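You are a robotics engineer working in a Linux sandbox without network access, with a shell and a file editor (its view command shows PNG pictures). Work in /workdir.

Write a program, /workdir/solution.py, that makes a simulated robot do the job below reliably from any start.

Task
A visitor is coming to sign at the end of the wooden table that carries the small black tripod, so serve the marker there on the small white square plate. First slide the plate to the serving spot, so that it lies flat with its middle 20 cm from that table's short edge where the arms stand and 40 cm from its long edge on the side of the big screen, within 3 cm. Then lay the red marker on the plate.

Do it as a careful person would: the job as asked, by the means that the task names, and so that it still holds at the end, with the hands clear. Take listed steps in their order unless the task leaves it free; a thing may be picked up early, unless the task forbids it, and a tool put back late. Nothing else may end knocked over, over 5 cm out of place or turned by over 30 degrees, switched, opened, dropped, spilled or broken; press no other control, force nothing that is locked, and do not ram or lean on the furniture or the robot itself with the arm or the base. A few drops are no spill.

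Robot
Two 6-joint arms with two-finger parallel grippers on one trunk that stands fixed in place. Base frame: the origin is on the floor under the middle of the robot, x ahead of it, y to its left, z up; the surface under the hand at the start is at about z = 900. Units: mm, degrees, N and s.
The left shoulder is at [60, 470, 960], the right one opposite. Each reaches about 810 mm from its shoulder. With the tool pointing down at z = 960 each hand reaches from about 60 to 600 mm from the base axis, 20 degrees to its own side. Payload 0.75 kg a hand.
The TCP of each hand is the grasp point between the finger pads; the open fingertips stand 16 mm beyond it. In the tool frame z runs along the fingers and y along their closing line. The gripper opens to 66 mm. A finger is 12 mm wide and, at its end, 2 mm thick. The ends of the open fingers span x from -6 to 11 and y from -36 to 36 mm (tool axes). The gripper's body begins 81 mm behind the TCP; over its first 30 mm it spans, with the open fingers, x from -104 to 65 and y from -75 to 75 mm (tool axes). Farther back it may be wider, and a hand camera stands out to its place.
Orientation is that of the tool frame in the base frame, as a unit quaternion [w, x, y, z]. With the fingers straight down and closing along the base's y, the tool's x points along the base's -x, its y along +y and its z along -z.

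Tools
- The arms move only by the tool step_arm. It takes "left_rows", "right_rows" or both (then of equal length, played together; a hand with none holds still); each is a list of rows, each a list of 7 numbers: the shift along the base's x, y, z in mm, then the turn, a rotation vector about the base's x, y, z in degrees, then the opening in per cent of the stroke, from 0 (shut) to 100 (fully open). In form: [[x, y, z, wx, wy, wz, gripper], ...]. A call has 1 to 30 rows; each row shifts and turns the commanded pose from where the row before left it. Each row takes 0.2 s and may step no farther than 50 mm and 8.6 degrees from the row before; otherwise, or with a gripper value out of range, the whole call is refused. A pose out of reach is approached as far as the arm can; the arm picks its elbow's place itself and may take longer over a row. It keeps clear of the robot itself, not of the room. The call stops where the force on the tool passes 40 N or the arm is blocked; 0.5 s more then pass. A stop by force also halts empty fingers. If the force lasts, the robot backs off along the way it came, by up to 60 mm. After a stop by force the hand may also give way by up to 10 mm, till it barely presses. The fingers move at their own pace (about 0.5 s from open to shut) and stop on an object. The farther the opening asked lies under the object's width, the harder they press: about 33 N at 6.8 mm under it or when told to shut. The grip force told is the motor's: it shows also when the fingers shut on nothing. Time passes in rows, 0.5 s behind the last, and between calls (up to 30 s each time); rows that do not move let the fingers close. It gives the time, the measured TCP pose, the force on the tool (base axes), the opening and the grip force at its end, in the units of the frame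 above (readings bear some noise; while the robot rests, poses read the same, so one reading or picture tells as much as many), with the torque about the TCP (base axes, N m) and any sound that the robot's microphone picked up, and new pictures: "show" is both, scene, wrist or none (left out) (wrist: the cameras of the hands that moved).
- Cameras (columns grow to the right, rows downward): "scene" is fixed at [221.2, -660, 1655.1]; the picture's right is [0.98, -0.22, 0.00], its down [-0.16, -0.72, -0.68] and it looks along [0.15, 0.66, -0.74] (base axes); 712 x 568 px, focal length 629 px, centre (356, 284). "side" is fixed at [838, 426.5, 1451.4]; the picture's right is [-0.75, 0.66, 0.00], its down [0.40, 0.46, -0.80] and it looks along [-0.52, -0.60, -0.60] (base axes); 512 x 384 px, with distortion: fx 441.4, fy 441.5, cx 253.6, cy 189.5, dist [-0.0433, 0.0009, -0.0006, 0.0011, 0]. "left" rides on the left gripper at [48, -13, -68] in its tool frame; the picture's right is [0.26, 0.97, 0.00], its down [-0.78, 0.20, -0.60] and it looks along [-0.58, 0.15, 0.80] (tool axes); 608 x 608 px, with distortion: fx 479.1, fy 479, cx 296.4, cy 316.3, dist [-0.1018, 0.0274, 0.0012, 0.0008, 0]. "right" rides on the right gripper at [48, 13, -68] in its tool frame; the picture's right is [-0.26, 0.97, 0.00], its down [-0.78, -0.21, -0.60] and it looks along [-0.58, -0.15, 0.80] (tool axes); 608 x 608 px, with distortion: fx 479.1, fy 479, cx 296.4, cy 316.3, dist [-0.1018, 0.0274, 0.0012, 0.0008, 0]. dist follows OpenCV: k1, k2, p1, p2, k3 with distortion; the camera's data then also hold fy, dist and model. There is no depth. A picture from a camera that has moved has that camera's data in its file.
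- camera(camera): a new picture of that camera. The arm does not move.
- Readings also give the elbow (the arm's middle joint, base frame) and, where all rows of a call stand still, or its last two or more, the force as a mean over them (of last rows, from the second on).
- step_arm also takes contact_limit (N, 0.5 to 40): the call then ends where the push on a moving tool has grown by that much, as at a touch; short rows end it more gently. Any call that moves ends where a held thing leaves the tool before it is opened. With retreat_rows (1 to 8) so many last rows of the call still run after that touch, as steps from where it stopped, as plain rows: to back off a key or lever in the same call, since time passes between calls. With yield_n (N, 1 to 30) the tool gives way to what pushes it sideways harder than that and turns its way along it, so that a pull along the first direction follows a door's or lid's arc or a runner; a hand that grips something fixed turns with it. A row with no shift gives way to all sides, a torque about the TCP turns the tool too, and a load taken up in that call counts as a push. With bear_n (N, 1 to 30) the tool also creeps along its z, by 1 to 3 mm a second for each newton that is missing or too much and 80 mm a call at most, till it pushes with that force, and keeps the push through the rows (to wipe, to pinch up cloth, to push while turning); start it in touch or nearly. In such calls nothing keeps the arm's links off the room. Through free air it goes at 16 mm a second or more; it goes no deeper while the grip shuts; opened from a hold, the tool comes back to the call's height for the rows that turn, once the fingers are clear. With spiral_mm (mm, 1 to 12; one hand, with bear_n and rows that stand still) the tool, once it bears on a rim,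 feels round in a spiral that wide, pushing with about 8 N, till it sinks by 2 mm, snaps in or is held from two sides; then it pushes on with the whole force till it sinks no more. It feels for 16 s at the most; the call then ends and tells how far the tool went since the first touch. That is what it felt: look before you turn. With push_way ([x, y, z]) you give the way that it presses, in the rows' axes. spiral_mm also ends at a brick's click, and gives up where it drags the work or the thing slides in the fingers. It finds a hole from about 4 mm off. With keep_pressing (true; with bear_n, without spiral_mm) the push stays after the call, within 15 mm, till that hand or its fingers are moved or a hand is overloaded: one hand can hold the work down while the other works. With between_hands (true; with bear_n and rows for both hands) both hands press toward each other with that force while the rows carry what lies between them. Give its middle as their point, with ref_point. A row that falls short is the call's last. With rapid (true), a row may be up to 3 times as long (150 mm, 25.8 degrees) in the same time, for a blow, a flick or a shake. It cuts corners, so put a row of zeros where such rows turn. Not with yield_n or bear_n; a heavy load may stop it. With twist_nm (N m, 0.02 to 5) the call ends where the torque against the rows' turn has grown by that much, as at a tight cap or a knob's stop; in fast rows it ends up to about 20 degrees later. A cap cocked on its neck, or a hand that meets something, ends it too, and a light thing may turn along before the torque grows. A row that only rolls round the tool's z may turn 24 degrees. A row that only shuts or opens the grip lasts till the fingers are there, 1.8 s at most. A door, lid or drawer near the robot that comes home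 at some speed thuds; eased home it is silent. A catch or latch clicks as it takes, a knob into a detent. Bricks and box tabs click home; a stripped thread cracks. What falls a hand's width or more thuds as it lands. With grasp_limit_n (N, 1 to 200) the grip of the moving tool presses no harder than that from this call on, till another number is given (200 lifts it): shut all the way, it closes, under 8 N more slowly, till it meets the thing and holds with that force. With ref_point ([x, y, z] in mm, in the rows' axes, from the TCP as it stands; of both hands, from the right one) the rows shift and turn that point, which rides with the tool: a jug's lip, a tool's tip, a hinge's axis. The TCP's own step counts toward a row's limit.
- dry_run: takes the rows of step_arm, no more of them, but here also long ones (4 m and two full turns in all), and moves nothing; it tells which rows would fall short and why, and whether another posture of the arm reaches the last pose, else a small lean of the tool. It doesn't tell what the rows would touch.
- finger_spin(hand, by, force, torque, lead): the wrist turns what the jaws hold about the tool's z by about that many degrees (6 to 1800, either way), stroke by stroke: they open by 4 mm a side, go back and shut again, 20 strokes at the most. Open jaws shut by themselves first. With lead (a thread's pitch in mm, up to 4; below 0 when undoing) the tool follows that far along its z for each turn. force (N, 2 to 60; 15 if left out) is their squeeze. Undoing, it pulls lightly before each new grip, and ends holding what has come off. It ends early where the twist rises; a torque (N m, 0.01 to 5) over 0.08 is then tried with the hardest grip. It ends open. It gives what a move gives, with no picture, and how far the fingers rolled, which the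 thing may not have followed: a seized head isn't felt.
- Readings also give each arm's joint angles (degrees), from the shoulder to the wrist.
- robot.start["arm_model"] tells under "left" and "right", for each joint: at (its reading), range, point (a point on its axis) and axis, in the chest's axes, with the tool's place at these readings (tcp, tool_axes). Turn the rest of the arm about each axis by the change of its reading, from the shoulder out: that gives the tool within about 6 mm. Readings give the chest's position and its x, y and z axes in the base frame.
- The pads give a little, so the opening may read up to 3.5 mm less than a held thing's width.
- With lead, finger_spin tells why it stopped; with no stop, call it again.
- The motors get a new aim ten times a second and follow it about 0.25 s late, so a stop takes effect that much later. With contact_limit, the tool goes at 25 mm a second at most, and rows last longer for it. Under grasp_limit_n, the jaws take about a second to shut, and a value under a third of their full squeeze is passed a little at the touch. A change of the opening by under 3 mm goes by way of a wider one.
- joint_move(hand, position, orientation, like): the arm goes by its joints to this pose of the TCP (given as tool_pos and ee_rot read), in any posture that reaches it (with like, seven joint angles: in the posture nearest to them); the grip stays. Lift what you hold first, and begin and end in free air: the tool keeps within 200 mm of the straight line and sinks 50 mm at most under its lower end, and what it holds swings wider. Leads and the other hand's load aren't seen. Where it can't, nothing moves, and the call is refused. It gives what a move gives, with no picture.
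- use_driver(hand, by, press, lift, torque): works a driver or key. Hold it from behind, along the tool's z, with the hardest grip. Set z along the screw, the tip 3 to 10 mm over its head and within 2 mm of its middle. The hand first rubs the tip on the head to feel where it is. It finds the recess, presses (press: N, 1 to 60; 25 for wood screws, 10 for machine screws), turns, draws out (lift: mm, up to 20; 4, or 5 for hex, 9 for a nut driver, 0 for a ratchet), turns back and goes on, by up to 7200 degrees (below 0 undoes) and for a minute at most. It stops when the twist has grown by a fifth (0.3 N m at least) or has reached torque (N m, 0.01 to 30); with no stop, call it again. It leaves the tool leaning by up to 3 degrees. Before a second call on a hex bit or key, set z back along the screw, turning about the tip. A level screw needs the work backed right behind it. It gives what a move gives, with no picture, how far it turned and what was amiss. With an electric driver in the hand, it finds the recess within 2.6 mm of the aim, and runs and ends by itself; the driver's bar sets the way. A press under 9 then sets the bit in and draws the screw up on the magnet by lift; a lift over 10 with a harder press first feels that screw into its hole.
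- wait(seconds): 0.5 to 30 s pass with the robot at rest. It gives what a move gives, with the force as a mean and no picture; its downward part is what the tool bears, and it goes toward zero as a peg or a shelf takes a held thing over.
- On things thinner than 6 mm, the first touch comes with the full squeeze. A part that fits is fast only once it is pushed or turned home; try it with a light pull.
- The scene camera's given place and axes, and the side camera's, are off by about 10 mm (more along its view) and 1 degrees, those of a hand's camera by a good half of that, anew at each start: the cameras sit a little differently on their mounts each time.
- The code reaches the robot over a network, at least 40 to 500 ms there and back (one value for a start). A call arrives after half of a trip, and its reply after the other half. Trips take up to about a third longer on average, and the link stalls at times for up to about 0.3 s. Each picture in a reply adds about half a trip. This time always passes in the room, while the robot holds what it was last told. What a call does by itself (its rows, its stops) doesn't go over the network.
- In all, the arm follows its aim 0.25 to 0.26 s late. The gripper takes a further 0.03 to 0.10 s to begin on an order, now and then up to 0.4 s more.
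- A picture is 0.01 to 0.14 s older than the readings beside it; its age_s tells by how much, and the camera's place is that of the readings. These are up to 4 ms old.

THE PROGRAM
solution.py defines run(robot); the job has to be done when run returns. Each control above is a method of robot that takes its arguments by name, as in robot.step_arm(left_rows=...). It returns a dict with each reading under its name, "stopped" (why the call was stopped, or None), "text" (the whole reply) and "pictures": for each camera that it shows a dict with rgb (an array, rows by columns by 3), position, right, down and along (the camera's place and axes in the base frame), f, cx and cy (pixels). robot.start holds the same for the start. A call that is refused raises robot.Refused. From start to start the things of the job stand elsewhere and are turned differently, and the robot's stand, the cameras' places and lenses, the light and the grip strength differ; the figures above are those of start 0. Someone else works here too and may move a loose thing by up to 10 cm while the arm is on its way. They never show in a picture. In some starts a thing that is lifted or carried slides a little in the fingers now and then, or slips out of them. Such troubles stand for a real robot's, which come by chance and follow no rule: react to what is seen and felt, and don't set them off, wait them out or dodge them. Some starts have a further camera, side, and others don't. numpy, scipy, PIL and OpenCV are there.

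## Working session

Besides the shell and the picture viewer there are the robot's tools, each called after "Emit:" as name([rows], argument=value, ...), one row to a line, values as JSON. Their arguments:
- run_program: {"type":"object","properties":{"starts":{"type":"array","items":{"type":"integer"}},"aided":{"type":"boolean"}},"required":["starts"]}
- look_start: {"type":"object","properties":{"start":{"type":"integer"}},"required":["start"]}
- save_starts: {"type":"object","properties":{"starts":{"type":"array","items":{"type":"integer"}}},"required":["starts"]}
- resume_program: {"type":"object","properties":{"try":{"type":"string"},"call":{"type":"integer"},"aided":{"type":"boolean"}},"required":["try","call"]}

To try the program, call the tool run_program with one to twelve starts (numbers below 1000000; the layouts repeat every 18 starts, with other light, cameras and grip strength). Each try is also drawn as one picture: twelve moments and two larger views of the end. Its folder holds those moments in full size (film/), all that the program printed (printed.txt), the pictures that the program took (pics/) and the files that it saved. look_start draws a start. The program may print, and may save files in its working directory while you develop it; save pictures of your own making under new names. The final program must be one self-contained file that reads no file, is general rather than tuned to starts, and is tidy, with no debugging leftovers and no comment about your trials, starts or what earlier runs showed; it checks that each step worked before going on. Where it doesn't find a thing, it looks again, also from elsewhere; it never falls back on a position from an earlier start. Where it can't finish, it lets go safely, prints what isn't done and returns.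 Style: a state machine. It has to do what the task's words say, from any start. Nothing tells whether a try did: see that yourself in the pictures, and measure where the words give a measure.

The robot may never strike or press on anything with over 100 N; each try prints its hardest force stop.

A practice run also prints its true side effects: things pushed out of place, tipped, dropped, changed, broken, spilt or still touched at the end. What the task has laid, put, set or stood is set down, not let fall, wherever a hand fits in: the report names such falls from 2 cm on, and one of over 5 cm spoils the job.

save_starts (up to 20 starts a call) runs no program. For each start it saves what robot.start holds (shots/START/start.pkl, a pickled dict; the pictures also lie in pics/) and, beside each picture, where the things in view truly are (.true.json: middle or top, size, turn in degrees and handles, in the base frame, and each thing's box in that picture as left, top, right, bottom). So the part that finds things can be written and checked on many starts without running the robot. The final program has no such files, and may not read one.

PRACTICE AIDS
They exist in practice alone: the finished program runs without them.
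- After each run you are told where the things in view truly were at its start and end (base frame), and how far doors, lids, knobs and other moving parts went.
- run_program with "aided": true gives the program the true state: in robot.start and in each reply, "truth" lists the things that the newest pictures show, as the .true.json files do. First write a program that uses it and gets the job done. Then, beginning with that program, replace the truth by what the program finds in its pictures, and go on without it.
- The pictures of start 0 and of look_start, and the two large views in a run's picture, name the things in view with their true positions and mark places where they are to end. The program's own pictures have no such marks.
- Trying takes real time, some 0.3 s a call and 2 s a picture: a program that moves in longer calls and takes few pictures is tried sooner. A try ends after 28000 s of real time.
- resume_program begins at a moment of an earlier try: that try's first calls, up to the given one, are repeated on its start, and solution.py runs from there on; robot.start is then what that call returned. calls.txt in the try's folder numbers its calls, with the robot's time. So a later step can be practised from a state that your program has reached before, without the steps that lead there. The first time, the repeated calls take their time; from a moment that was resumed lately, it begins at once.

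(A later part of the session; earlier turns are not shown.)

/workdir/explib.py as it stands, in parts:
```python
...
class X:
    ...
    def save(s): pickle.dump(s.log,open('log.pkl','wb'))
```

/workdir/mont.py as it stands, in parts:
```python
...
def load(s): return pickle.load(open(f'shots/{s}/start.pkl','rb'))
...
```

Emit:
run_program(starts=[0], aided=true)

```text
start 0: the program ran to its end; ended at 102 s after 84 calls; force stops 0; side effects: none; picture: runs/008_start0/film.png
truly, at the start (base frame, mm): coaster with transfer middle [364.0, -144.0, 903.0], turned -34.0 degrees; maple table top top [400.0, -210.0, 900.0], turned -90.0 degrees; red marker middle [606.0, 130.0, 907.0], turned -74.0 degrees; depth camera middle [404.0, 137.0, 919.0], turned -74.0 degrees; marker cap middle [548.0, 113.0, 907.0], turned -74.0 degrees; keypad ent key middle [604.0, 236.0, 921.0], slid to -0.0 (shut 0.0, open 4.0); delivery slip middle [422.0, 422.0, 900.0], its own corners [[379.0, 523.0, 900.0], [405.0, 314.0, 901.0], [465.0, 321.0, 901.0], [439.0, 530.0, 900.0]], 100% lying open; keypad point key middle [605.0, 255.0, 921.0], slid to -0.0 (shut 0.0, open 4.0); table tripod second leg middle [617.0, -261.0, 940.0], turned to -0.0 degrees (shut 0.0, open 48.0); keypad zero key middle [605.0, 284.0, 921.0], slid to -0.0 (shut 0.0, open 4.0); keypad tab key middle [628.0, 235.0, 921.0], slid to -0.0 (shut 0.0, open 4.0); keypad three key middle [628.0, 254.0, 921.0], slid to -0.0 (shut 0.0, open 4.0); right key middle [606.0, 318.0, 921.0], slid to -0.0 (shut 0.0, open 4.0); keypad two key middle [629.0, 273.0, 921.0], slid to -0.0 (shut 0.0, open 4.0); keypad one key middle [629.0, 292.0, 921.0], slid to -0.0 (shut 0.0, open 4.0); keypad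 sum key middle [651.0, 235.0, 921.0], slid to -0.0 (shut 0.0, open 4.0)
truly, at the end (base frame, mm): coaster with transfer middle [447.0, -60.0, 903.0], turned -31.0 degrees; maple table top top [400.0, -210.0, 900.0], turned -90.0 degrees; red marker middle [455.0, -66.0, 913.0], turned -152.0 degrees; marker cap middle [426.0, -11.0, 913.0], turned -152.0 degrees; depth camera middle [404.0, 137.0, 919.0], turned -74.0 degrees; table tripod first leg middle [669.0, -156.0, 940.0], turned to -0.0 degrees (shut 0.0, open 48.0); table tripod second leg middle [617.0, -261.0, 940.0], turned to -0.0 degrees (shut 0.0, open 48.0); table tripod middle [677.0, -225.0, 1007.0], turned -90.0 degrees; keypad ent key middle [604.0, 236.0, 921.0], slid to -0.0 (shut 0.0, open 4.0); keypad tab key middle [628.0, 235.0, 921.0], slid to -0.0 (shut 0.0, open 4.0); keypad point key middle [605.0, 255.0, 921.0], slid to -0.0 (shut 0.0, open 4.0); keypad sum key middle [651.0, 235.0, 921.0], slid to -0.0 (shut 0.0, open 4.0); table tripod third leg middle [741.0, -253.0, 940.0], turned to -0.0 degrees (shut 0.0, open 48.0); keypad three key middle [628.0, 254.0, 921.0], slid to -0.0 (shut 0.0, open 4.0); keypad plus key middle [675.0, 234.0, 921.0], slid to -0.0 (shut 0.0, open 4.0); keypad six key middle [652.0, 254.0, 921.0], slid to -0.0 (shut 0.0, open 4.0)
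truly, parts that move: keypad ent key slides from 0 (shut) to 4 (open) mm: -0 at the start, -0 to -0 on the way, -0 at the end; keypad point key slides from 0 (shut) to 4 (open) mm: -0 at the start, -0 to -0 on the way, -0 at the end; table tripod second leg turns from 0 (shut) to 48 (open) degrees: -0 at the start, -0 to -0 on the way, -0 at the end; keypad zero key slides from 0 (shut) to 4 (open) mm: -0 at the start, -0 to -0 on the way, -0 at the end; keypad tab key slides from 0 (shut) to 4 (open) mm: -0 at the start, -0 to -0 on the way, -0 at the end; keypad three key slides from 0 (shut) to 4 (open) mm: -0 at the start, -0 to -0 on the way, -0 at the end; right key slides from 0 (shut) to 4 (open) mm: -0 at the start, -0 to -0 on the way, -0 at the end; keypad two key slides from 0 (shut) to 4 (open) mm: -0 at the start, -0 to -0 on the way, -0 at the end
.  0.] w=19.0 
  70 t=92.2 l n=2 d=[0. 0. 0.] g=36  -> toe=[448.6 -60.2 906.5] F=[ 6. -7.  5.] w=23.9 
  71 t=93.3 l n=2 d=[0. 0. 0.] g=48  -> toe=[448.5 -60.  905.7] F=[ 6. -9.  5.] w=31.7 
  72 t=95.3 l n=7 d=[ 0.  0. 32.] g=48  -> toe=[447.9 -60.  938.4] F=[-19.  25.  -4.] w=31.7 
STATE look
  73 t=96.3 l n=3 d=[ 0.  0. 62.] g=48  -> toe=[447.9 -60.3 962. ] F=[-8. 10. -1.] w=31.7 
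  74 t=97.0 l n=2 d=[ 0.  0. 38.] g=48  -> toe=[447.3 -59.5 966.1] F=[-6.  8.  1.] w=31.7 
  75 t=97.8 l n=2 d=[ 0.  0. 34.] g=48  -> toe=[445.6 -57.2 966.2] F=[-4.  4. -1.] w=31.7 
  76 t=98.6 l n=2 d=[ 0.  0. 34.] g=48  -> toe=[444.6 -56.5 969.1] F=[-2.  3. -0.] w=31.7 
  77 t=99.4 l n=2 d=[ 0.  0. 31.] g=100  -> toe=[444.2 -55.8 969.4] F=[-1.  1. -2.] w=65.7 
  78 t=100.2 l n=2 d=[ 0.  0. 31.] g=100  -> toe=[443.4 -55.  971.2] F=[-0.  1. -2.] w=65.7 
  79 t=100.9 l n=2 d=[ 0.  0. 29.] g=100  -> toe=[442.1 -53.5 971.5] F=[-0. -1. -5.] w=65.7 
  80 t=101.7 l n=2 d=[ 0.  0. 29.] g=100  -> toe=[441.8 -53.  971.6] F=[ 2. -2. -6.] w=65.7 
  81 camera {'camera': 'scene'} P=[447.0, -60.0, 903.0]/-31 M=[455.0, -66.0, 913.0]/-152
  82 camera {'camera': 'side'} P=[447.0, -60.0, 903.0]/-31 M=[455.0, -66.0, 913.0]/-152
  83 camera {'camera': 'left'} P=[447.0, -60.0, 903.0]/-31 M=[455.0, -66.0, 913.0]/-152
  84 camera {'camera': 'right'} P=[447.0, -60.0, 903.0]/-31 M=[455.0, -66.0, 913.0]/-152
     mount_error right -> None
     find_plate scene -> Plate(centre=([447., -65.]), yaw=60.0)
     find_plate side -> Plate(centre=([447., -59.]), yaw=60.0)
     find_plate left -> Plate(centre=([450., -59.]), yaw=55.0)
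     find_plate right -> None
     find_marker scene -> Marker(centre=([448.9, -49.5]), yaw=-63.01918031460238, ends=([[ 435.3,  -22.9],       [ 476. , -102.9]]))
     find_marker side -> Marker(centre=([442.7, -58.7]), yaw=-63.071767109546315, ends=([[ 428.8,  -31.2],       [ 470.3, -112.8]]))
     find_marker left -> Marker(centre=([452.7, -55.5]), yaw=-64.11492352323683, ends=None)
     find_marker right -> None
     find_marker scene -> Marker(centre=([446.8, -54.1]), yaw=-62.861889458804384, ends=([[ 433.3,  -27.9],       [ 473.9, -107. ]]))
     find_marker side -> Marker(centre=([447.1, -53.1]), yaw=-63.1191163289061, ends=([[ 433.3,  -25.9],       [ 474.4, -107. ]]))
     find_marker left -> Marker(centre=([448.6, -49.4]), yaw=-64.05429443170115, ends=None)
     find_marker right -> None
STATE finish
Done: the plate lies 6 mm from the spot, the marker 8 mm from its middle.
```

```bash
cd /workdir && cat runs/008_start0/printed.txt | cut -c1-220 | head -150
```

```text
STATE survey
  1 camera {'camera': 'scene'} P=[364.0, -144.0, 903.0]/-34 M=[606.0, 130.0, 907.0]/-74
  2 camera {'camera': 'side'} P=[364.0, -144.0, 903.0]/-34 M=[606.0, 130.0, 907.0]/-74
     find_plate scene -> Plate(centre=([ 360., -134.]), yaw=55.0)
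     find_marker scene -> Marker(centre=([594. , 142.6]), yaw=16.20240412478951, ends=([[564.4, 134. ],       [652.4, 159.6]]))
     find_plate side -> Plate(centre=([ 372., -143.]), yaw=55.0)
     find_marker side -> Marker(centre=([597.5, 126.5]), yaw=16.211473298912477, ends=([[569.7, 118.4],       [654.1, 143. ]]))
  3 camera {'camera': 'left'} P=[364.0, -144.0, 903.0]/-34 M=[606.0, 130.0, 907.0]/-74
     mount_error left -> None
     find_plate left -> None
     find_marker left -> Marker(centre=([599.6, 117.9]), yaw=12.140286806601395, ends=([[567.5, 111. ],       [661. , 131.1]]))
  4 camera {'camera': 'right'} P=[364.0, -144.0, 903.0]/-34 M=[606.0, 130.0, 907.0]/-74
     mount_error right -> None
     find_plate right -> Plate(centre=([ 369., -155.]), yaw=55.0)
     find_marker right -> None
     solve_survey  -> (([447.9, -56.5]), {'scene': ([-0.9, -7.7, -4.2, -0.3, -0.2,  0. ]), 'side': ([-0.5, -2.6, -2.5,  0. ,  0.5, -0.1]), 'left': ([ 1.4, -0.8,  0.6, -0.8,  0.8,  2.1]), 'right': ([-0.9,  4.5, -6.5,  0.6
STATE look
  5 t=5.3 l n=6 d=[  8. 134.   9.] g=100  -> toe=[ 322.9  283.2 1057.5] F=[11. -9.  4.] w=66.1 
  6 t=8.9 r n=15 d=[   5. -508.    8.] g=100  -> toe=[ 302.4 -675.8 1065.5] F=[-8.  8. -8.] w=66.2 
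  7 camera {'camera': 'scene'} P=[364.0, -144.0, 903.0]/-34 M=[606.0, 130.0, 907.0]/-74
  8 camera {'camera': 'side'} P=[364.0, -144.0, 903.0]/-34 M=[606.0, 130.0, 907.0]/-74
  9 camera {'camera': 'left'} P=[364.0, -144.0, 903.0]/-34 M=[606.0, 130.0, 907.0]/-74
     mount_error left -> None
  10 camera {'camera': 'right'} P=[364.0, -144.0, 903.0]/-34 M=[606.0, 130.0, 907.0]/-74
     mount_error right -> None
     find_plate scene -> Plate(centre=([ 363., -149.]), yaw=55.0)
     find_plate side -> Plate(centre=([ 363., -146.]), yaw=55.0)
     find_plate left -> None
     find_plate right -> None
     find_marker scene -> Marker(centre=([591.8, 124.4]), yaw=16.44249995163506, ends=([[562.9, 115.9],       [649.4, 141.4]]))
     find_marker side -> Marker(centre=([591.5, 124.9]), yaw=16.274849225490012, ends=([[563.8, 116.8],       [648. , 141.4]]))
     find_marker left -> Marker(centre=([587.6, 123.5]), yaw=10.068878805181791, ends=([[556.1, 117.9],       [648.5, 134.3]]))
     find_marker right -> None
STATE reach_plate
     plan_slide  -> Slide(hold=Hold(hand='right', heading=46.83078428502877, lean=25, opening=24.0), route=[([ 405.4, -102. ]), ([447.9, -56.5])])
  11 t=15.4 r n=15 d=[  9. 488. -61.] g=100  -> toe=[ 317.5 -202.9  999.2] F=[-6. -9. -2.] w=66.2 
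  12 camera {'camera': 'right'} P=[364.0, -144.0, 903.0]/-34 M=[606.0, 130.0, 907.0]/-74
     mount_error right -> None
     find_plate right -> Plate(centre=([ 375. , -147.5]), yaw=55.0)
  13 t=17.4 r n=6 d=[ 57.  56. -61.] g=36  -> toe=[ 373.1 -144.8  934.7] F=[-9. -8. -1.] w=24.5 
  14 camera {'camera': 'right'} P=[364.0, -144.0, 903.0]/-34 M=[606.0, 130.0, 907.0]/-74
     mount_error right -> None
     over_plate right -> True
  15 t=21.9 r n=19 d=[0. 0. 0.] g=36 B -> toe=[ 376.2 -141.5  921.4] F=[1. 1. 7.] w=24.5 
  16 t=23.2 r n=4 d=[0. 0. 0.] g=36 B -> toe=[ 376.  -141.7  919.1] F=[0. 1. 6.] w=24.5 
  17 t=24.6 r n=4 d=[0. 0. 0.] g=36 B -> toe=[ 376.5 -141.5  915.6] F=[1. 1. 6.] w=24.5 
  18 t=26.0 r n=4 d=[0. 0. 0.] g=36 B -> toe=[ 376.4 -141.6  911.9] F=[0. 2. 7.] w=24.5 
  19 camera {'camera': 'right'} P=[364.0, -144.0, 903.0]/-34 M=[606.0, 130.0, 907.0]/-74
     mount_error right -> None
     over_plate right -> True
STATE slide_plate
  20 t=28.9 r n=11 d=[42. 45.  0.] g=36 B -> toe=[419.4 -97.2 906.2] F=[-10. -12.   9.] w=24.4 
  21 camera {'camera': 'right'} P=[404.0, -105.0, 903.0]/-31 M=[606.0, 130.0, 907.0]/-74
     mount_error right -> None
     over_plate right -> True
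  22 t=31.8 r n=11 d=[42. 47.  0.] g=36 B -> toe=[463.  -52.1 906.3] F=[-14. -15.   7.] w=24.4 
  23 camera {'camera': 'right'} P=[447.0, -59.0, 903.0]/-31 M=[606.0, 130.0, 907.0]/-74
     mount_error right -> None
     over_plate right -> True
  24 t=33.7 r n=6 d=[ 0.  0. 32.] g=36  -> toe=[461.5 -52.8 918.9] F=[ -8. -10.  -4.] w=24.5 
  25 t=35.1 r n=4 d=[ 0.  0. 19.] g=36  -> toe=[461.1 -53.  930.1] F=[-6. -5. -6.] w=24.5 
  26 t=36.1 r n=2 d=[0. 0. 8.] g=36  -> toe=[460.8 -53.6 934.5] F=[-2. -3. -7.] w=24.5 
STATE look
  27 t=37.2 r n=3 d=[ 0.  0. 66.] g=36  -> toe=[462.5 -52.2 994.6] F=[ 1.  0. -8.] w=24.5 
  28 t=38.0 r n=1 d=[0. 0. 5.] g=36  -> toe=[ 462.5  -51.9 1002.3] F=[-1. -2. -7.] w=24.5 
  29 t=42.4 r n=19 d=[-152. -632.   55.] g=100  -> toe=[ 303.4 -672.7 1084.3] F=[-8.  7. -8.] w=66.0 
  30 camera {'camera': 'scene'} P=[447.0, -59.0, 903.0]/-31 M=[606.0, 130.0, 907.0]/-74
  31 camera {'camera': 'side'} P=[447.0, -59.0, 903.0]/-31 M=[606.0, 130.0, 907.0]/-74
  32 camera {'camera': 'left'} P=[447.0, -59.0, 903.0]/-31 M=[606.0, 130.0, 907.0]/-74
     mount_error left -> None
  33 camera {'camera': 'right'} P=[447.0, -59.0, 903.0]/-31 M=[606.0, 130.0, 907.0]/-74
     mount_error right -> None
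     find_plate scene -> Plate(centre=([447., -62.]), yaw=60.0)
     find_plate side -> Plate(centre=([447., -59.]), yaw=60.0)
     find_plate left -> None
     find_plate right -> None
     find_marker scene -> Marker(centre=([591.8, 124.4]), yaw=16.54422374258334, ends=([[562.9, 115.8],       [649.4, 141.5]]))
     find_marker side -> Marker(centre=([591.9, 125. ]), yaw=16.308450394447995, ends=([[563.8, 116.8],       [648.7, 141.6]]))
     find_marker left -> Marker(centre=([588.1, 123.6]), yaw=10.091954531429717, ends=([[557.1, 118.1],       [648.6, 134.4]]))
     find_marker right -> None
STATE reach_marker
     plan_pick  -> Pick(hold=Hold(hand='left', heading=11.544223742583341, lean=27, opening=66.0), toe=([591.8, 124.7, 900. ]), ahead=0, lay_heading=-63.88923137247636)
  34 t=47.6 l n=9 d=[ 196. -169.  -56.] g=100  -> toe=[520.8 115.4 995.4] F=[-17.  18.  -7.] w=66.1 
  35 camera {'camera': 'left'} P=[447.0, -59.0, 903.0]/-31 M=[606.0, 130.0, 907.0]/-74
     mount_error left -> None
     find_marker left -> Marker(centre=([594.8, 125.8]), yaw=13.640229074298395, ends=([[564.6, 118.5],       [654.3, 140.2]]))
  36 t=49.6 l n=6 d=[ 74.  10. -48.] g=100  -> toe=[593.2 121.5 947.5] F=[-10.   8.  -1.] w=66.1 
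  37 camera {'camera': 'left'} P=[447.0, -59.0, 903.0]/-31 M=[606.0, 130.0, 907.0]/-74
     mount_error left -> [ 0.7 -2.3 -7.9]
     find_marker left -> Marker(centre=([593.9, 126.2]), yaw=14.312931799979557, ends=None)
  38 t=50.7 l n=2 d=[  1.   5. -16.] g=100  -> toe=[593.9 126.2 907.9] F=[ 27. -23.   2.] w=66.1 
  39 t=52.0 l n=3 d=[-0. -0. 24.] g=100  -> toe=[593.8 127.1 957. ] F=[-3.  2.  1.] w=66.1 
  40 t=53.1 l n=3 d=[  0.  -1. -25.] g=100  -> toe=[594.3 126.1 906.3] F=[ 27. -22.   2.] w=66.1 
  41 t=54.4 l n=3 d=[-0.  0. 26.] g=100  -> toe=[594.9 126.6 950.1] F=[-8.  7. -1.] w=66.1 
  42 t=56.2 l n=26 d=[0. 0. 0.] g=100 B -> toe=[595.3 126.  918.3] F=[ 19. -16.   2.] w=66.1 
  43 t=57.6 l n=4 d=[0. 0. 0.] g=100 B -> toe=[594.5 126.2 905.5] F=[ 27. -21.   0.] w=66.1 
  44 t=59.0 l n=4 d=[0. 0. 0.] g=100 B -> toe=[594.5 126.1 902.3] F=[ 26. -21.   5.] w=66.1 
  45 t=60.4 l n=4 d=[0. 0. 0.] g=100 B -> toe=[594.7 126.1 902.5] F=[ 21. -20.   8.] w=66.1 
  46 camera {'camera': 'left'} P=[447.0, -59.0, 903.0]/-31 M=[606.0, 130.0, 907.0]/-74
     marker_aside left -> -1.8014285714285685
STATE grasp_marker
  47 t=61.3 l n=1 d=[0. 0. 0.] g=85  -> toe=[594.9 126.6 902.4] F=[ 21. -18.   8.] w=56.4 
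  48 t=62.3 l n=1 d=[0. 0. 0.] g=70  -> toe=[595.2 126.2 902.6] F=[ 9. -7.  2.] w=46.6 
  49 t=63.2 l n=1 d=[0. 0. 0.] g=55  -> toe=[595.3 127.4 902.7] F=[ 21. -18.   8.] w=36.6 
  50 t=64.2 l n=1 d=[0. 0. 0.] g=39  -> toe=[595.5 127.6 902.6] F=[ 21. -17.   7.] w=26.1 
  51 t=65.2 l n=1 d=[0. 0. 0.] g=24  -> toe=[595.2 126.6 905.6] F=[-18.  16.  -6.] w=13.7 
  52 t=66.2 l n=1 d=[0. 0. 0.] g=0  -> toe=[595.2 125.7 903.7] F=[ 20. -16.   6.] w=12.7 
  53 t=67.1 l n=2 d=[0. 0. 0.] g=0  -> toe=[595.2 125.7 903.7] F=[ 18. -15.   5.] w=12.7 
  54 t=68.5 l n=4 d=[ 0.  0. 24.] g=0  -> toe=[595.4 125.3 934.8] F=[-7.  5. -0.] w=12.7 
STATE carry_marker
     plan_carry  -> ([([569.3,  85.7]), ([447. , -60.5])], 5.9555076479814365e-05)
  55 t=69.6 l n=2 d=[-12. -19.  -5.] g=0  -> toe=[583.  109.4 905.2] F=[ 28. -23.   1.] w=12.7 
  56 t=70.8 l n=3 d=[ 0. -3. 25.] g=0  -> toe=[585.8 106.4 956.8] F=[-13.  11.  -2.] w=12.7 
  57 t=72.0 l n=3 d=[ -2.   0. -27.] g=0  -> toe=[581.9 105.8 904.8] F=[ 29. -23.   2.] w=12.7 
  58 t=73.1 l n=3 d=[ 2.  1. 25.] g=0  -> toe=[583.3 105.  955.8] F=[-17.  15.  -5.] w=12.7 
  59 t=74.3 l n=3 d=[-11. -18. -26.] g=0  -> toe=[572.   89.9 904.6] F=[ 27. -24.   2.] w=12.7 
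  60 t=75.5 l n=3 d=[ 0. -3. 25.] g=0  -> toe=[573.5  85.5 954.3] F=[-19.  19.  -6.] w=12.7 
  61 t=76.6 l n=3 d=[ -1.   2. -24.] g=0  -> toe=[570.   87.6 904.6] F=[ 27. -24.   2.] w=12.7 
  62 t=77.8 l n=3 d=[ 2. -1. 25.] g=0  -> toe=[573.   85.3 955.9] F=[-21.  19.  -6.] w=12.7 
  63 t=80.2 l n=9 d=[-62. -72. -26.] g=0  -> toe=[510.4  18.3 905.7] F=[ 10. -10.  -3.] w=12.7 
  64 t=81.4 l n=3 d=[ 1. -4. 24.] g=0  -> toe=[512.3  13.8 946.4] F=[-15.  17.  -8.] w=12.7 
  65 t=83.8 l n=9 d=[-63. -73. -16.] g=0  -> toe=[449.5 -58.8 936.7] F=[-20.  25.  -5.] w=12.7 
STATE lay_marker
  66 camera {'camera': 'left'} P=[447.0, -59.0, 903.0]/-31 M=[455.0, -64.0, 944.0]/-153
     over_plate left -> True
  67 t=88.5 l n=20 d=[0. 0. 0.] g=0 B -> toe=[449.3 -60.6 906.6] F=[ 5. -6.  4.] w=12.7 
  68 t=89.8 l n=4 d=[0. 0. 0.] g=0 B -> toe=[449.5 -61.  906.5] F=[-2.  4.  3.] w=12.7 
  69 t=91.0 l n=2 d=[0. 0. 0.] g=29  -> toe=[448.6 -60.1 906. ] F=[-3.  6.  0.] w=19.0 
  70 t=92.2 l n=2 d=[0. 0. 0.] g=36  -> toe=[448.6 -60.2 906.5] F=[ 6. -7.  5.] w=23.9 
  71 t=93.3 l n=2 d=[0. 0. 0.] g=48  -> toe=[448.5 -60.  905.7] F=[ 6. -9.  5.] w=31.7 
  72 t=95.3 l n=7 d=[ 0.  0. 32.] g=48  -> toe=[447.9 -60.  938.4] F=[-19.  25.  -4.] w=31.7 
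STATE look
  73 t=96.3 l n=3 d=[ 0.  0. 62.] g=48  -> toe=[447.9 -60.3 962. ] F=[-8. 10. -1.] w=31.7 
  74 t=97.0 l n=2 d=[ 0.  0. 38.] g=48  -> toe=[447.3 -59.5 966.1] F=[-6.  8.  1.] w=31.7 
  75 t=97.8 l n=2 d=[ 0.  0. 34.] g=48  -> toe=[445.6 -57.2 966.2] F=[-4.  4. -1.] w=31.7 
  76 t=98.6 l n=2 d=[ 0.  0. 34.] g=48  -> toe=[444.6 -56.5 969.1] F=[-2.  3. -0.] w=31.7 
  77 t=99.4 l n=2 d=[ 0.  0. 31.] g=100  -> toe=[444.2 -55.8 969.4] F=[-1.  1. -2.] w=65.7 
  78 t=100.2 l n=2 d=[ 0.  0. 31.] g=100  -> toe=[443.4 -55.  971.2] F=[-0.  1. -2.] w=65.7 
  79 t=100.9 l n=2 d=[ 0.  0. 29.] g=100  -> toe=[442.1 -53.5 971.5] F=[-0. -1. -5.] w=65.7 
  80 t=101.7 l n=2 d=[ 0.  0. 29.] g=100  -> toe=[441.8 -53.  971.6] F=[ 2. -2. -6.] w=65.7 
  81 camera {'camera': 'scene'} P=[447.0, -60.0, 903.0]/-31 M=[455.0, -66.0, 913.0]/-152
  82 camera {'camera': 'side'} P=[447.0, -60.0, 903.0]/-31 M=[455.0, -66.0, 913.0]/-152
  83 camera {'camera': 'left'} P=[447.0, -60.0, 903.0]/-31 M=[455.0, -66.0, 913.0]/-152
  84 camera {'camera': 'right'} P=[447.0, -60.0, 903.0]/-31 M=[455.0, -66.0, 913.0]/-152
     mount_error right -> None
     find_plate scene -> Plate(centre=([447., -65.]), yaw=60.0)
     find_plate side -> Plate(centre=([447., -59.]), yaw=60.0)
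     find_plate left -> Plate(centre=([450., -59.]), yaw=55.0)
     find_plate right -> None
     find_marker scene -> Marker(centre=([448.9, -49.5]), yaw=-63.01918031460238, ends=([[ 435.3,  -22.9],       [ 476. , -102.9]]))
```

View /workdir/runs/008_start0/film.png

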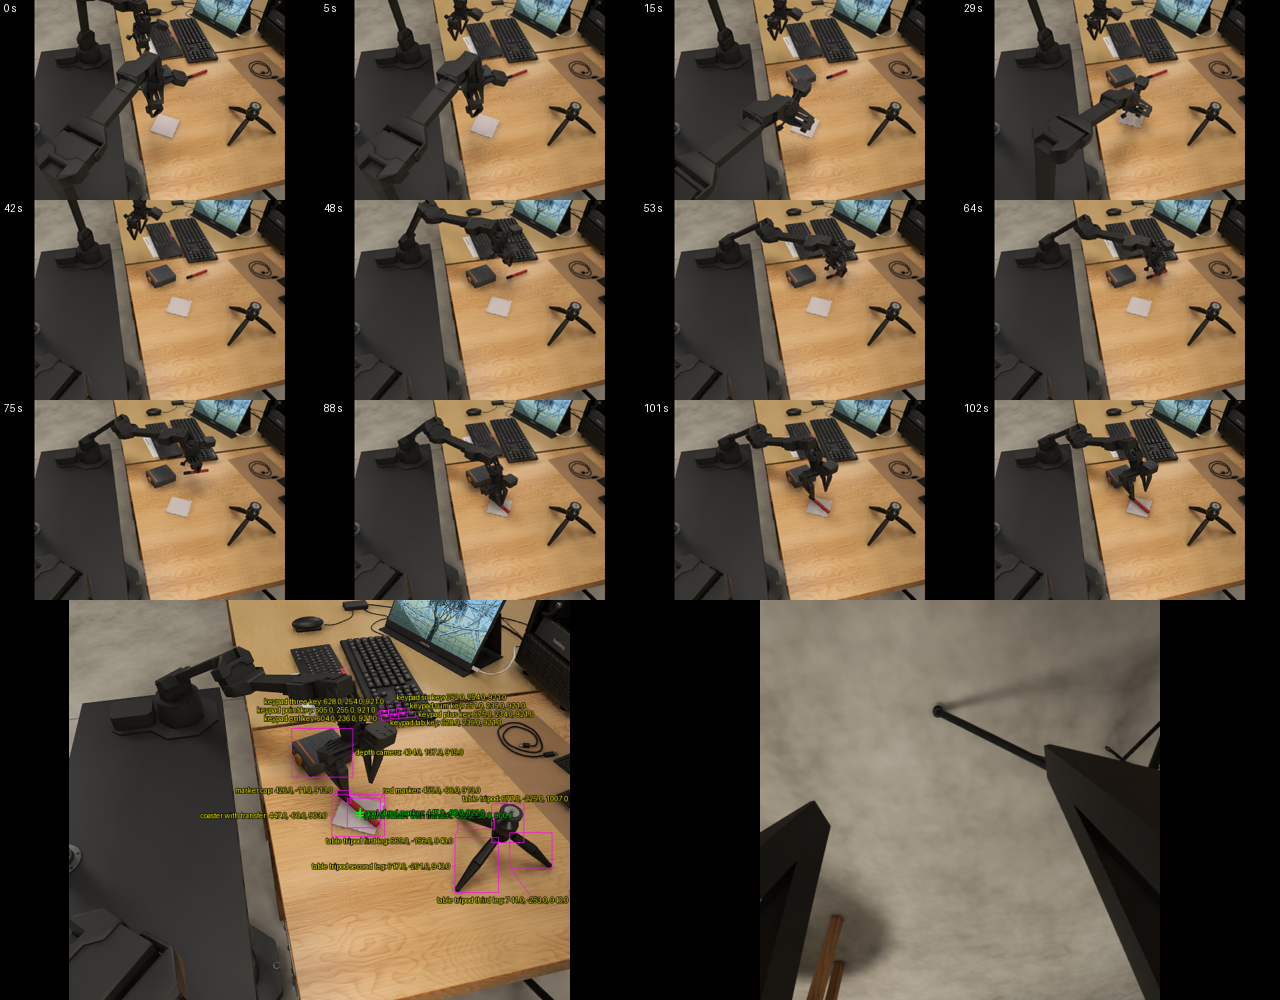

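```bash
cd /workdir && python3 - <<'E'
import pickle,json,numpy as np
L=pickle.load(open('runs/008_start0/log.pkl','rb'))
s=L[0][2]
print(json.dumps(s['arm_model'])[:3000])
for i in (36,38,39,74,75):
    print(i,L[i][2]['text'][:900]); print()
E
```

```text
{"left": {"at": [50.91, 11.76, 0.0, 73.35, 0.01, 95.61, 50.77], "range": [[-175.0, 175.0], [-104.0, 70.0], [0.0, 0.0], [2.0, 178.0], [-175.0, 175.0], [-105.0, 126.0], [-175.0, 175.0]], "point": [[60.0, 470.0, -48.0], [60.0, 470.0, 0.0], [60.0, 470.0, 0.0], [135.3, 377.3, 281.6], [261.0, 222.6, 298.6], [323.8, 145.3, 307.1], [323.0, 146.3, 202.4]], "axis": [[0.0, 0.0, -1.0], [0.7761, 0.6306, 0.0], [0.0, 0.0, 0.0], [0.7761, 0.6306, 0.0], [-0.6283, 0.7733, -0.0852], [0.7761, 0.6306, -0.0003], [0.0081, -0.0096, 0.9999]], "slides": [false, false, false, false, false, false, false], "tcp": [322.3, 147.2, 107.4], "tool_axes": [[-1.0, 0.0016, 0.0074], [0.0017, 1.0, 0.0096], [-0.0073, 0.0096, -0.9999]]}, "right": {"at": [49.97, 5.61, 0.0, 81.53, 0.09, 93.46, 49.88], "range": [[-175.0, 175.0], [-104.0, 70.0], [0.0, 0.0], [2.0, 178.0], [-175.0, 175.0], [-105.0, 126.0], [-175.0, 175.0]], "point": [[60.0, -470.0, -48.1], [60.0, -470.0, 0.0], [60.0, -470.0, 0.0], [117.0, -402.2, 292.7], [245.4, -249.2, 302.7], [309.7, -172.7, 307.7], [308.9, -173.5, 203.0]], "axis": [[0.0, 0.0, 1.0], [-0.7657, 0.6432, 0.0], [0.0, 0.0, 0.0], [-0.7657, 0.6432, 0.0], [0.6424, 0.7648, 0.0499], [-0.7658, 0.6431, 0.0015], [-0.0079, -0.007, -0.9999]], "slides": [false, false, false, false, false, false, false], "tcp": [308.2, -174.1, 108.0], "tool_axes": [[-1.0, -0.0009, 0.0071], [-0.001, 1.0, -0.007], [-0.0071, -0.007, -1.0]]}}
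36 time: 49.6
left_tool_pos: [594.8, 121.8, 966.3]
left_ee_rot: [0.232, -0.093, 0.968, 0.022]
left_force: [-9.6, 7.7, -0.9]
left_ft_torque: [-0.06, -0.27, -0.03]
left_grip_width: 66.1
left_grasp_force: 0.0
left_joint angles: [39.4, 59.1, 0.0, 15.3, -20.5, 87.8, 47.9]
left_elbow: [282.5, 287.2, 1062.1]
right_tool_pos: [310.8, -681.7, 1100.9]
right_ee_rot: [0.002, 0.341, 0.94, 0.008]
right_force: [-5.6, 5.9, -4.6]
right_ft_torque: [-0.12, -0.24, -0.04]
right_grip_width: 66.0
right_grasp_force: 0.0
right_joint angles: [-40.7, -5.4, 0.0, 88.5, 0.9, 97.1, -0.8]
right_elbow: [80.6, -490.8, 1264.8]
left joints allow a turn about the tool's z of: [0.0, -120.0]
chest position: [-0.1, 0.0, 960.1]
chest axes: [[1.0, 0.0, 0.0], [0.0, 1.0, 0.0], [0.0, 0.0, 1.0]]

38 time: 50.7
left_tool_pos: [596.2, 126.0, 926.6]
left_ee_rot: [0.217, -0.088, 0.971, 0.037]
left_force: [27.1, -22.6, 1.7]
left_ft_torque: [0.17, 0.23, 0.1]
left_grip_width: 66.1
left_grasp_force: 0.0
left_joint angles: [38.9, 57.3, 0.0, 26.0, -20.5, 81.6, 49.6]
left_elbow: [281.3, 291.6, 1070.7]
right_tool_pos: [310.9, -681.8, 1101.0]
right_ee_rot: [0.002, 0.341, 0.94, 0.008]
right_force: [-4.8, 5.0, -4.4]
right_ft_torque: [-0.1, -0.2, -0.01]
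right_grip_width: 66.0
right_grasp_force: 0.1
right_joint angles: [-40.8, -5.4, 0.0, 88.4, 0.9, 97.1, -0.8]
right_elbow: [80.6, -490.8, 1264.8]
left joints allow a turn about the tool's z of: [220.0, -120.0]
chest position: [-0.1, 0.0, 960.1]
chest axes: [[1.0, 0.0, 0.0], [0.0, 1.0, 0.0], [0.0, 0.0, 1.0]]

39 time: 52.0
left_tool_pos: [595.4, 127.4, 975.8]
left_ee_rot: [0.232, -0.094, 0.968, 0.023]
left_force: [-3.4, 2.2, 1.0]
left_ft_torque: [-0.01, -0.2, -0.01]
left_grip_width: 66.1
left_grasp_force: 0.0
left_joint angles: [38.9, 58.2, 0.0, 15.1, -20.4, 88.7, 47.1]
left_elbow: [279.7, 288.1, 1068.1]
right_tool_pos: [310.9, -681.9, 1101.0]
right_ee_rot: [0.002, 0.341, 0.94, 0.008]
right_force: [-4.6, 5.0, -3.4]
right_ft_torque: [-0.05, -0.18, -0.05]
right_grip_width: 66.0
right_grasp_force: 0.0
right_joint angles: [-40.8, -5.4, 0.0, 88.4, 0.9, 97.1, -0.8]
right_elbow: [80.6, -490.8, 1264.8]
left joints allow a turn about the tool's z of: [0.0, -10.0]
chest position: [-0.1, 0.0, 960.1]
chest axes: [[1.0, 0.0, 0.0], [0.0, 1.0, 0.0], [0.0, 0.0, 1.0]]

74 time: 97.0
left_tool_pos: [448.3, -61.0, 984.9]
left_ee_rot: [0.191, 0.517, 0.824, -0.128]
left_force: [-5.5, 8.0, 0.8]
left_ft_torque: [-0.3, -0.16, -0.04]
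left_grip_width: 31.7
left_grasp_force: 0.0
left_joint angles: [51.9, 57.7, 0.0, 14.1, 6.3, 82.3, -11.7]
left_elbow: [237.3, 245.3, 1073.2]
left hand out of reach, approached as far as the arm can: row 1 (row 1: the arm is stretched; short by 14.0 mm and 0.0 degrees)
right_tool_pos: [311.0, -683.0, 1100.0]
right_ee_rot: [0.0, 0.341, 0.94, 0.008]
right_force: [-1.7, 0.6, -0.3]
right_ft_torque: [0.04, -0.03, 0.02]
right_grip_width: 66.0
right_grasp_force: 0.1
right_joint angles: [-40.9, -5.1, 0.0, 88.3, 0.9, 97.2, -0.9]
right_elbow: [86.0, -489.2, 1263.5]
left joints allow a turn about the tool's z of: [160.0, -180.0]
chest position: [-0.1, 0.0, 960.1]
chest axes: [[1.0, 0.0, 0.0], [0.0, 1.0, 0.0], [0.0, 0.0, 1.0]]

75 time: 97.8
left_tool_pos: [446.7, -58.9, 985.0]
left_ee_rot: [0.186, 0.518, 0.825, -0.126]
left_force: [-3.7, 4.2, -0.6]
left_ft_torque: [-0.31, -0.13, 0.01]
left_grip_width: 31.7
left_grasp_force: 0.1
left_joint angles: [51.9, 57.9, 0.0, 13.5, 6.3, 83.4, -11.6]
left_elbow: [236.0, 245.4, 1070.8]
left hand out of reach, approached as far as the arm can: row 1 (row 1: the arm is stretched; short by 9.0 mm and 0.0 degrees)
right_tool_pos: [311.0, -683.1, 1100.0]
right_ee_rot: [0.0, 0.341, 0.94, 0.008]
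right_force: [-0.8, 0.9, -0.4]
right_ft_torque: [0.0, -0.02, -0.04]
right_grip_width: 66.0
right_grasp_force: 0.1
right_joint angles: [-40.9, -5.1, 0.0, 88.3, 0.9, 97.2, -0.9]
right_elbow: [86.0, -489.2, 1263.5]
left joints allow a turn about the tool's z of: [160.0, -180.0]
chest position: [-0.1, 0.0, 960.1]
chest axes: [[1.0, 0.0, 0.0], [0.0, 1.0, 0.0], [0.0, 0.0, 1.0]]
```

```bash
cd /workdir && cp solution.py keep_draft.py && cat > solution.py <<'E'
import numpy as np, pickle
from scipy.spatial.transform import Rotation as Ro
def att(h,l):
    ch,sh,cl,sl=np.cos(np.radians(h)),np.sin(np.radians(h)),np.cos(np.radians(l)),np.sin(np.radians(l))
    return np.array([[-cl*ch,-sh,sl*ch],[-cl*sh,ch,sl*sh],[-sl,0,-cl]])
def run(robot):
    rng=np.random.default_rng(1)
    s=robot.start
    P={h:np.array(s[h+'_tool_pos']) for h in('left','right')}
    R={h:Ro.from_quat(np.roll(s[h+'_ee_rot'],-1)).as_matrix() for h in P}
    log=[({k:v for k,v in s.items() if k!='pictures'},dict(P),dict(R),0)]
    def go(tg,pace):
        n=1
        for h in P:
            n=max(n,np.linalg.norm(tg[h][0]-P[h])/pace,np.linalg.norm(Ro.from_matrix(tg[h][1]@R[h].T).as_rotvec(degrees=True))/6)
        n=min(30,int(np.ceil(n))); kw={}
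        for h in P:
            kw[h+'_rows']=[[float(v) for v in (*((tg[h][0]-P[h])/n),*(Ro.from_matrix(tg[h][1]@R[h].T).as_rotvec(degrees=True)/n),100)]]*n
            P[h],R[h]=tg[h]
        o=robot.step_arm(**kw)
        log.append(({k:v for k,v in o.items() if k!='pictures'},dict(P),dict(R),pace))
    for base,hd,ln in (((430,130,1030),-30,25),((540,150,1020),-10,40),((350,180,1040),-40,10)):
        for k in range(26):
            sc=[25,25,6,6][k%4]
            if k==0: off=np.zeros(3); a=np.zeros(2)
            else:
                off=np.clip(off+rng.normal(size=3)*sc*(rng.random(3)<0.6),-25,25); a=np.clip(a+rng.normal(size=2)*sc/5*(rng.random()<0.5),-8,8)
            tg={h:((np.array(base)+off)*[1,sg,1],att(sg*(hd+a[0]),ln+a[1])) for h,sg in(('left',1),('right',-1))}
            go(tg,[30,10][k//4%2] if k else 30)
    pickle.dump(log,open('log.pkl','wb'))
E
cat > kin.py <<'E'
import numpy as np
from scipy.spatial.transform import Rotation as Ro
class Kin:
    def __init__(s,m):
        s.at=np.array(m['at']); s.pt=np.array(m['point'])+[0,0,960.]; s.ax=np.array(m['axis']); s.tcp=np.array(m['tcp'])+[0,0,960.]; s.R=np.array(m['tool_axes']).T
    def fk(s,q):
        p=s.tcp; R=s.R
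        for i in range(6,-1,-1):
            T=Ro.from_rotvec(s.ax[i]*(q[i]-s.at[i]),degrees=True).as_matrix()
            p=s.pt[i]+T@(p-s.pt[i]); R=T@R
        return p,R
    def err(s,q,p,R):
        a,B=s.fk(q); return np.r_[p-a,4*Ro.from_matrix(R@B.T).as_rotvec(degrees=True)]
    def ik(s,p,R,q):
        q=np.array(q,float)
        for _ in range(12):
            e=s.err(q,p,R)
            if np.abs(e).max()<1e-2: break
            J=np.array([(e-s.err(q+1e-3*d,p,R))/1e-3 for d in np.eye(7)]).T
            q=q+np.clip(np.linalg.solve(J.T@J+1e-3*np.eye(7),J.T@e),-15,15)
        return q
E
```

```text
(no output)
```

Emit:
run_program(starts=[0,20], aided=true)

```text
start 0: the program ran to its end; ended at 71 s after 78 calls; force stops 0; side effects: none; picture: runs/009_start0/film.png
truly, at the start (base frame, mm): coaster with transfer middle [364.0, -144.0, 903.0], turned -34.0 degrees; maple table top top [400.0, -210.0, 900.0], turned -90.0 degrees; red marker middle [606.0, 130.0, 907.0], turned -74.0 degrees; depth camera middle [404.0, 137.0, 919.0], turned -74.0 degrees; marker cap middle [548.0, 113.0, 907.0], turned -74.0 degrees; keypad ent key middle [604.0, 236.0, 921.0], slid to -0.0 (shut 0.0, open 4.0); delivery slip middle [422.0, 422.0, 900.0], its own corners [[379.0, 523.0, 900.0], [405.0, 314.0, 901.0], [465.0, 321.0, 901.0], [439.0, 530.0, 900.0]], 100% lying open; keypad point key middle [605.0, 255.0, 921.0], slid to -0.0 (shut 0.0, open 4.0); table tripod second leg middle [617.0, -261.0, 940.0], turned to -0.0 degrees (shut 0.0, open 48.0); keypad zero key middle [605.0, 284.0, 921.0], slid to -0.0 (shut 0.0, open 4.0); keypad tab key middle [628.0, 235.0, 921.0], slid to -0.0 (shut 0.0, open 4.0); keypad three key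 middle [628.0, 254.0, 921.0], slid to -0.0 (shut 0.0, open 4.0); right key middle [606.0, 318.0, 921.0], slid to -0.0 (shut 0.0, open 4.0); keypad two key middle [629.0, 273.0, 921.0], slid to -0.0 (shut 0.0, open 4.0); keypad one key middle [629.0, 292.0, 921.0], slid to -0.0 (shut 0.0, open 4.0); keypad sum key middle [651.0, 235.0, 921.0], slid to -0.0 (shut 0.0, open 4.0)
truly, at the end (base frame, mm): coaster with transfer middle [364.0, -144.0, 903.0], turned -34.0 degrees; maple table top top [400.0, -210.0, 900.0], turned -90.0 degrees; red marker middle [606.0, 130.0, 907.0], turned -74.0 degrees; depth camera middle [404.0, 137.0, 919.0], turned -74.0 degrees; marker cap middle [548.0, 113.0, 907.0], turned -74.0 degrees; delivery slip middle [422.0, 422.0, 900.0], its own corners [[379.0, 523.0, 900.0], [405.0, 314.0, 901.0], [465.0, 321.0, 901.0], [439.0, 530.0, 900.0]], 100% lying open; keypad ent key middle [604.0, 236.0, 921.0], slid to -0.0 (shut 0.0, open 4.0); keypad point key middle [605.0, 255.0, 921.0], slid to -0.0 (shut 0.0, open 4.0); table tripod second leg middle [617.0, -261.0, 940.0], turned to -0.0 degrees (shut 0.0, open 48.0); keypad zero key middle [605.0, 284.0, 921.0], slid to -0.0 (shut 0.0, open 4.0); keypad tab key middle [628.0, 235.0, 921.0], slid to -0.0 (shut 0.0, open 4.0); right key middle [606.0, 318.0, 921.0], slid to -0.0 (shut 0.0, open 4.0); keypad three key middle [628.0, 254.0, 921.0], slid to -0.0 (shut 0.0, open 4.0); keypad two key middle [629.0, 273.0, 921.0], slid to -0.0 (shut 0.0, open 4.0); down key middle [607.0, 337.0, 921.0], slid to -0.0 (shut 0.0, open 4.0); keypad one key middle [629.0, 292.0, 921.0], slid to -0.0 (shut 0.0, open 4.0)
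truly, parts that move: keypad ent key slides from 0 (shut) to 4 (open) mm: -0 at the start, -0 to -0 on the way, -0 at the end; keypad point key slides from 0 (shut) to 4 (open) mm: -0 at the start, -0 to -0 on the way, -0 at the end; table tripod second leg turns from 0 (shut) to 48 (open) degrees: -0 at the start, -0 to -0 on the way, -0 at the end; keypad zero key slides from 0 (shut) to 4 (open) mm: -0 at the start, -0 to -0 on the way, -0 at the end; keypad tab key slides from 0 (shut) to 4 (open) mm: -0 at the start, -0 to -0 on the way, -0 at the end; keypad three key slides from 0 (shut) to 4 (open) mm: -0 at the start, -0 to -0 on the way, -0 at the end; right key slides from 0 (shut) to 4 (open) mm: -0 at the start, -0 to -0 on the way, -0 at the end; keypad two key slides from 0 (shut) to 4 (open) mm: -0 at the start, -0 to -0 on the way, -0 at the end

start 20: the program ran to its end; ended at 70 s after 78 calls; force stops 0; side effects: none; picture: runs/009_start20/film.png
truly, at the start (base frame, mm): coaster with transfer middle [413.0, -74.0, 903.0], turned -28.0 degrees; maple table top top [400.0, -110.0, 900.0], turned -90.0 degrees; red marker middle [606.0, 230.0, 907.0], turned -74.0 degrees; depth camera middle [404.0, 237.0, 919.0], turned -74.0 degrees; marker cap middle [548.0, 213.0, 907.0], turned -74.0 degrees; table tripod second leg middle [617.0, -161.0, 940.0], turned to -0.0 degrees (shut 0.0, open 48.0); keypad ent key middle [604.0, 336.0, 921.0], slid to -0.0 (shut 0.0, open 4.0); table tripod middle [677.0, -125.0, 1007.0], turned -90.0 degrees; delivery slip middle [422.0, 522.0, 900.0], its own corners [[380.0, 622.0, 900.0], [405.0, 414.0, 901.0], [465.0, 421.0, 901.0], [439.0, 630.0, 900.0]], 100% lying open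; keypad point key middle [605.0, 355.0, 921.0], slid to -0.0 (shut 0.0, open 4.0); table tripod first leg middle [669.0, -56.0, 940.0], turned to -0.0 degrees (shut 0.0, open 48.0); keypad zero key middle [605.0, 383.0, 921.0], slid to -0.0 (shut 0.0, open 4.0); keypad tab key middle [628.0, 335.0, 921.0], slid to -0.0 (shut 0.0, open 4.0); keypad three key middle [628.0, 354.0, 921.0], slid to -0.0 (shut 0.0, open 4.0); keypad two key middle [629.0, 373.0, 921.0], slid to -0.0 (shut 0.0, open 4.0); right key middle [606.0, 418.0, 921.0], slid to -0.0 (shut 0.0, open 4.0)
truly, at the end (base frame, mm): coaster with transfer middle [413.0, -74.0, 903.0], turned -28.0 degrees; maple table top top [400.0, -110.0, 900.0], turned -90.0 degrees; red marker middle [606.0, 230.0, 907.0], turned -74.0 degrees; depth camera middle [404.0, 237.0, 919.0], turned -74.0 degrees; marker cap middle [548.0, 213.0, 907.0], turned -74.0 degrees; table tripod second leg middle [617.0, -161.0, 940.0], turned to -0.0 degrees (shut 0.0, open 48.0); keypad ent key middle [604.0, 336.0, 921.0], slid to -0.0 (shut 0.0, open 4.0); keypad point key middle [605.0, 355.0, 921.0], slid to -0.0 (shut 0.0, open 4.0); table tripod middle [677.0, -125.0, 1007.0], turned -90.0 degrees; keypad tab key middle [628.0, 335.0, 921.0], slid to -0.0 (shut 0.0, open 4.0); keypad zero key middle [605.0, 383.0, 921.0], slid to -0.0 (shut 0.0, open 4.0); keypad three key middle [628.0, 354.0, 921.0], slid to -0.0 (shut 0.0, open 4.0); delivery slip middle [422.0, 522.0, 900.0], its own corners [[380.0, 622.0, 900.0], [405.0, 414.0, 901.0], [465.0, 421.0, 901.0], [439.0, 630.0, 900.0]], 100% lying open; keypad two key middle [629.0, 373.0, 921.0], slid to -0.0 (shut 0.0, open 4.0); keypad sum key middle [651.0,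 335.0, 921.0], slid to -0.0 (shut 0.0, open 4.0); table tripod first leg middle [669.0, -56.0, 940.0], turned to -0.0 degrees (shut 0.0, open 48.0)
truly, parts that move: table tripod second leg turns from 0 (shut) to 48 (open) degrees: -0 at the start, -0 to -0 on the way, -0 at the end; keypad ent key slides from 0 (shut) to 4 (open) mm: -0 at the start, -0 to -0 on the way, -0 at the end; keypad point key slides from 0 (shut) to 4 (open) mm: -0 at the start, -0 to -0 on the way, -0 at the end; table tripod first leg turns from 0 (shut) to 48 (open) degrees: -0 at the start, -0 to -0 on the way, -0 at the end; keypad zero key slides from 0 (shut) to 4 (open) mm: -0 at the start, -0 to -0 on the way, -0 at the end; keypad tab key slides from 0 (shut) to 4 (open) mm: -0 at the start, -0 to -0 on the way, -0 at the end; keypad three key slides from 0 (shut) to 4 (open) mm: -0 at the start, -0 to -0 on the way, -0 at the end; keypad two key slides from 0 (shut) to 4 (open) mm: -0 at the start, -0 to -0 on the way, -0 at the end
```

```bash
cd /workdir && cp keep_draft.py solution.py && cat > fr.py <<'E'
import pickle,numpy as np,sys
from kin import *
from PIL import Image,ImageDraw
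im=Image.new('RGB',(1500,1000),'white'); d=ImageDraw.Draw(im)
row=0
D={}
for run in ('009_start0','009_start20'):
    L=pickle.load(open(f'runs/{run}/log.pkl','rb'))
    for h in('left','right'):
        K=Kin(L[0][0]['arm_model'][h]); Q=[];C=[];fe=[]
        for o,P,R,pace in L:
            q=np.array(o[h+'_joint angles']); Q.append(q)
            Rr=Ro.from_quat(np.roll(o[h+'_ee_rot'],-1)).as_matrix()
            fe.append(K.err(q,np.array(o[h+'_tool_pos']),Rr))
            C.append(K.ik(P[h],R[h],q))
        Q=np.array(Q);C=np.array(C); E=C-Q; dq=np.diff(Q,axis=0,prepend=Q[:1]); D[run,h]=(Q,C)
        print(run,h,'fk err',np.abs(fe).max(0).round(1))
        for c,j in enumerate((0,1,3,4,5,6)):
            up=E[dq[:,j]>0.35,j]; dn=E[dq[:,j]<-0.35,j]
            print('  j',j,'up %.2f±%.2f  dn %.2f±%.2f'%(up.mean(),up.std(),dn.mean(),dn.std()),len(up),len(dn))
            x0,y0=c*250+125,row*250+125
            d.line([x0-120,y0,x0+120,y0],fill='gray'); d.line([x0,y0-120,x0,y0+120],fill='gray')
            for k,(a,b) in enumerate(zip(np.clip(dq[:,j],-5,5),E[:,j])):
                d.ellipse([x0+a*22-2,y0-b*50-2,x0+a*22+2,y0-b*50+2],fill=['red','green','blue'][max(k-1,0)//26])
        row+=1
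im.save('pics/t.png'); pickle.dump(D,open('fr.pkl','wb'))
E
python3 fr.py
```

```text
009_start0 left fk err [0.5 0.6 0.8 0.6 0.6 0.6]
  j 0 up 0.51±0.19  dn 0.18±0.20 20 18
  j 1 up 0.74±0.16  dn -1.42±0.24 15 21
  j 3 up 0.18±0.53  dn -0.77±0.57 28 24
  j 4 up -0.55±0.33  dn -0.82±0.30 16 20
  j 5 up 0.11±0.52  dn -0.36±0.53 27 30
  j 6 up 0.97±0.29  dn 0.51±0.26 28 27
009_start0 right fk err [0.6 0.6 0.7 0.6 0.8 0.6]
  j 0 up 0.49±0.23  dn 0.13±0.20 20 18
  j 1 up 0.63±0.23  dn -1.52±0.15 15 19
  j 3 up 0.24±0.45  dn -0.65±0.49 27 25
  j 4 up -0.64±0.36  dn -0.98±0.31 16 19
  j 5 up 0.10±0.47  dn -0.19±0.51 22 27
  j 6 up 0.91±0.34  dn 0.42±0.29 28 27
009_start20 left fk err [0.6 0.6 0.9 0.8 0.6 0.7]
  j 0 up 0.42±0.13  dn 0.07±0.12 20 19
  j 1 up 0.67±0.23  dn -1.37±0.19 17 22
  j 3 up -0.08±0.41  dn -1.29±0.53 25 21
  j 4 up -0.19±0.43  dn -0.64±0.27 14 19
  j 5 up 0.46±0.48  dn -0.05±0.50 27 30
  j 6 up 0.58±0.26  dn 0.09±0.29 28 29
009_start20 right fk err [0.5 0.6 0.6 0.6 0.6 0.7]
  j 0 up 0.61±0.16  dn 0.31±0.11 23 19
  j 1 up 0.77±0.36  dn -1.34±0.19 15 21
  j 3 up 0.32±0.64  dn -0.63±0.68 27 24
  j 4 up -1.05±0.31  dn -1.44±0.29 15 19
  j 5 up 0.03±0.72  dn -0.37±0.69 27 28
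  j 6 up 1.33±0.40  dn 0.84±0.46 30 28
```

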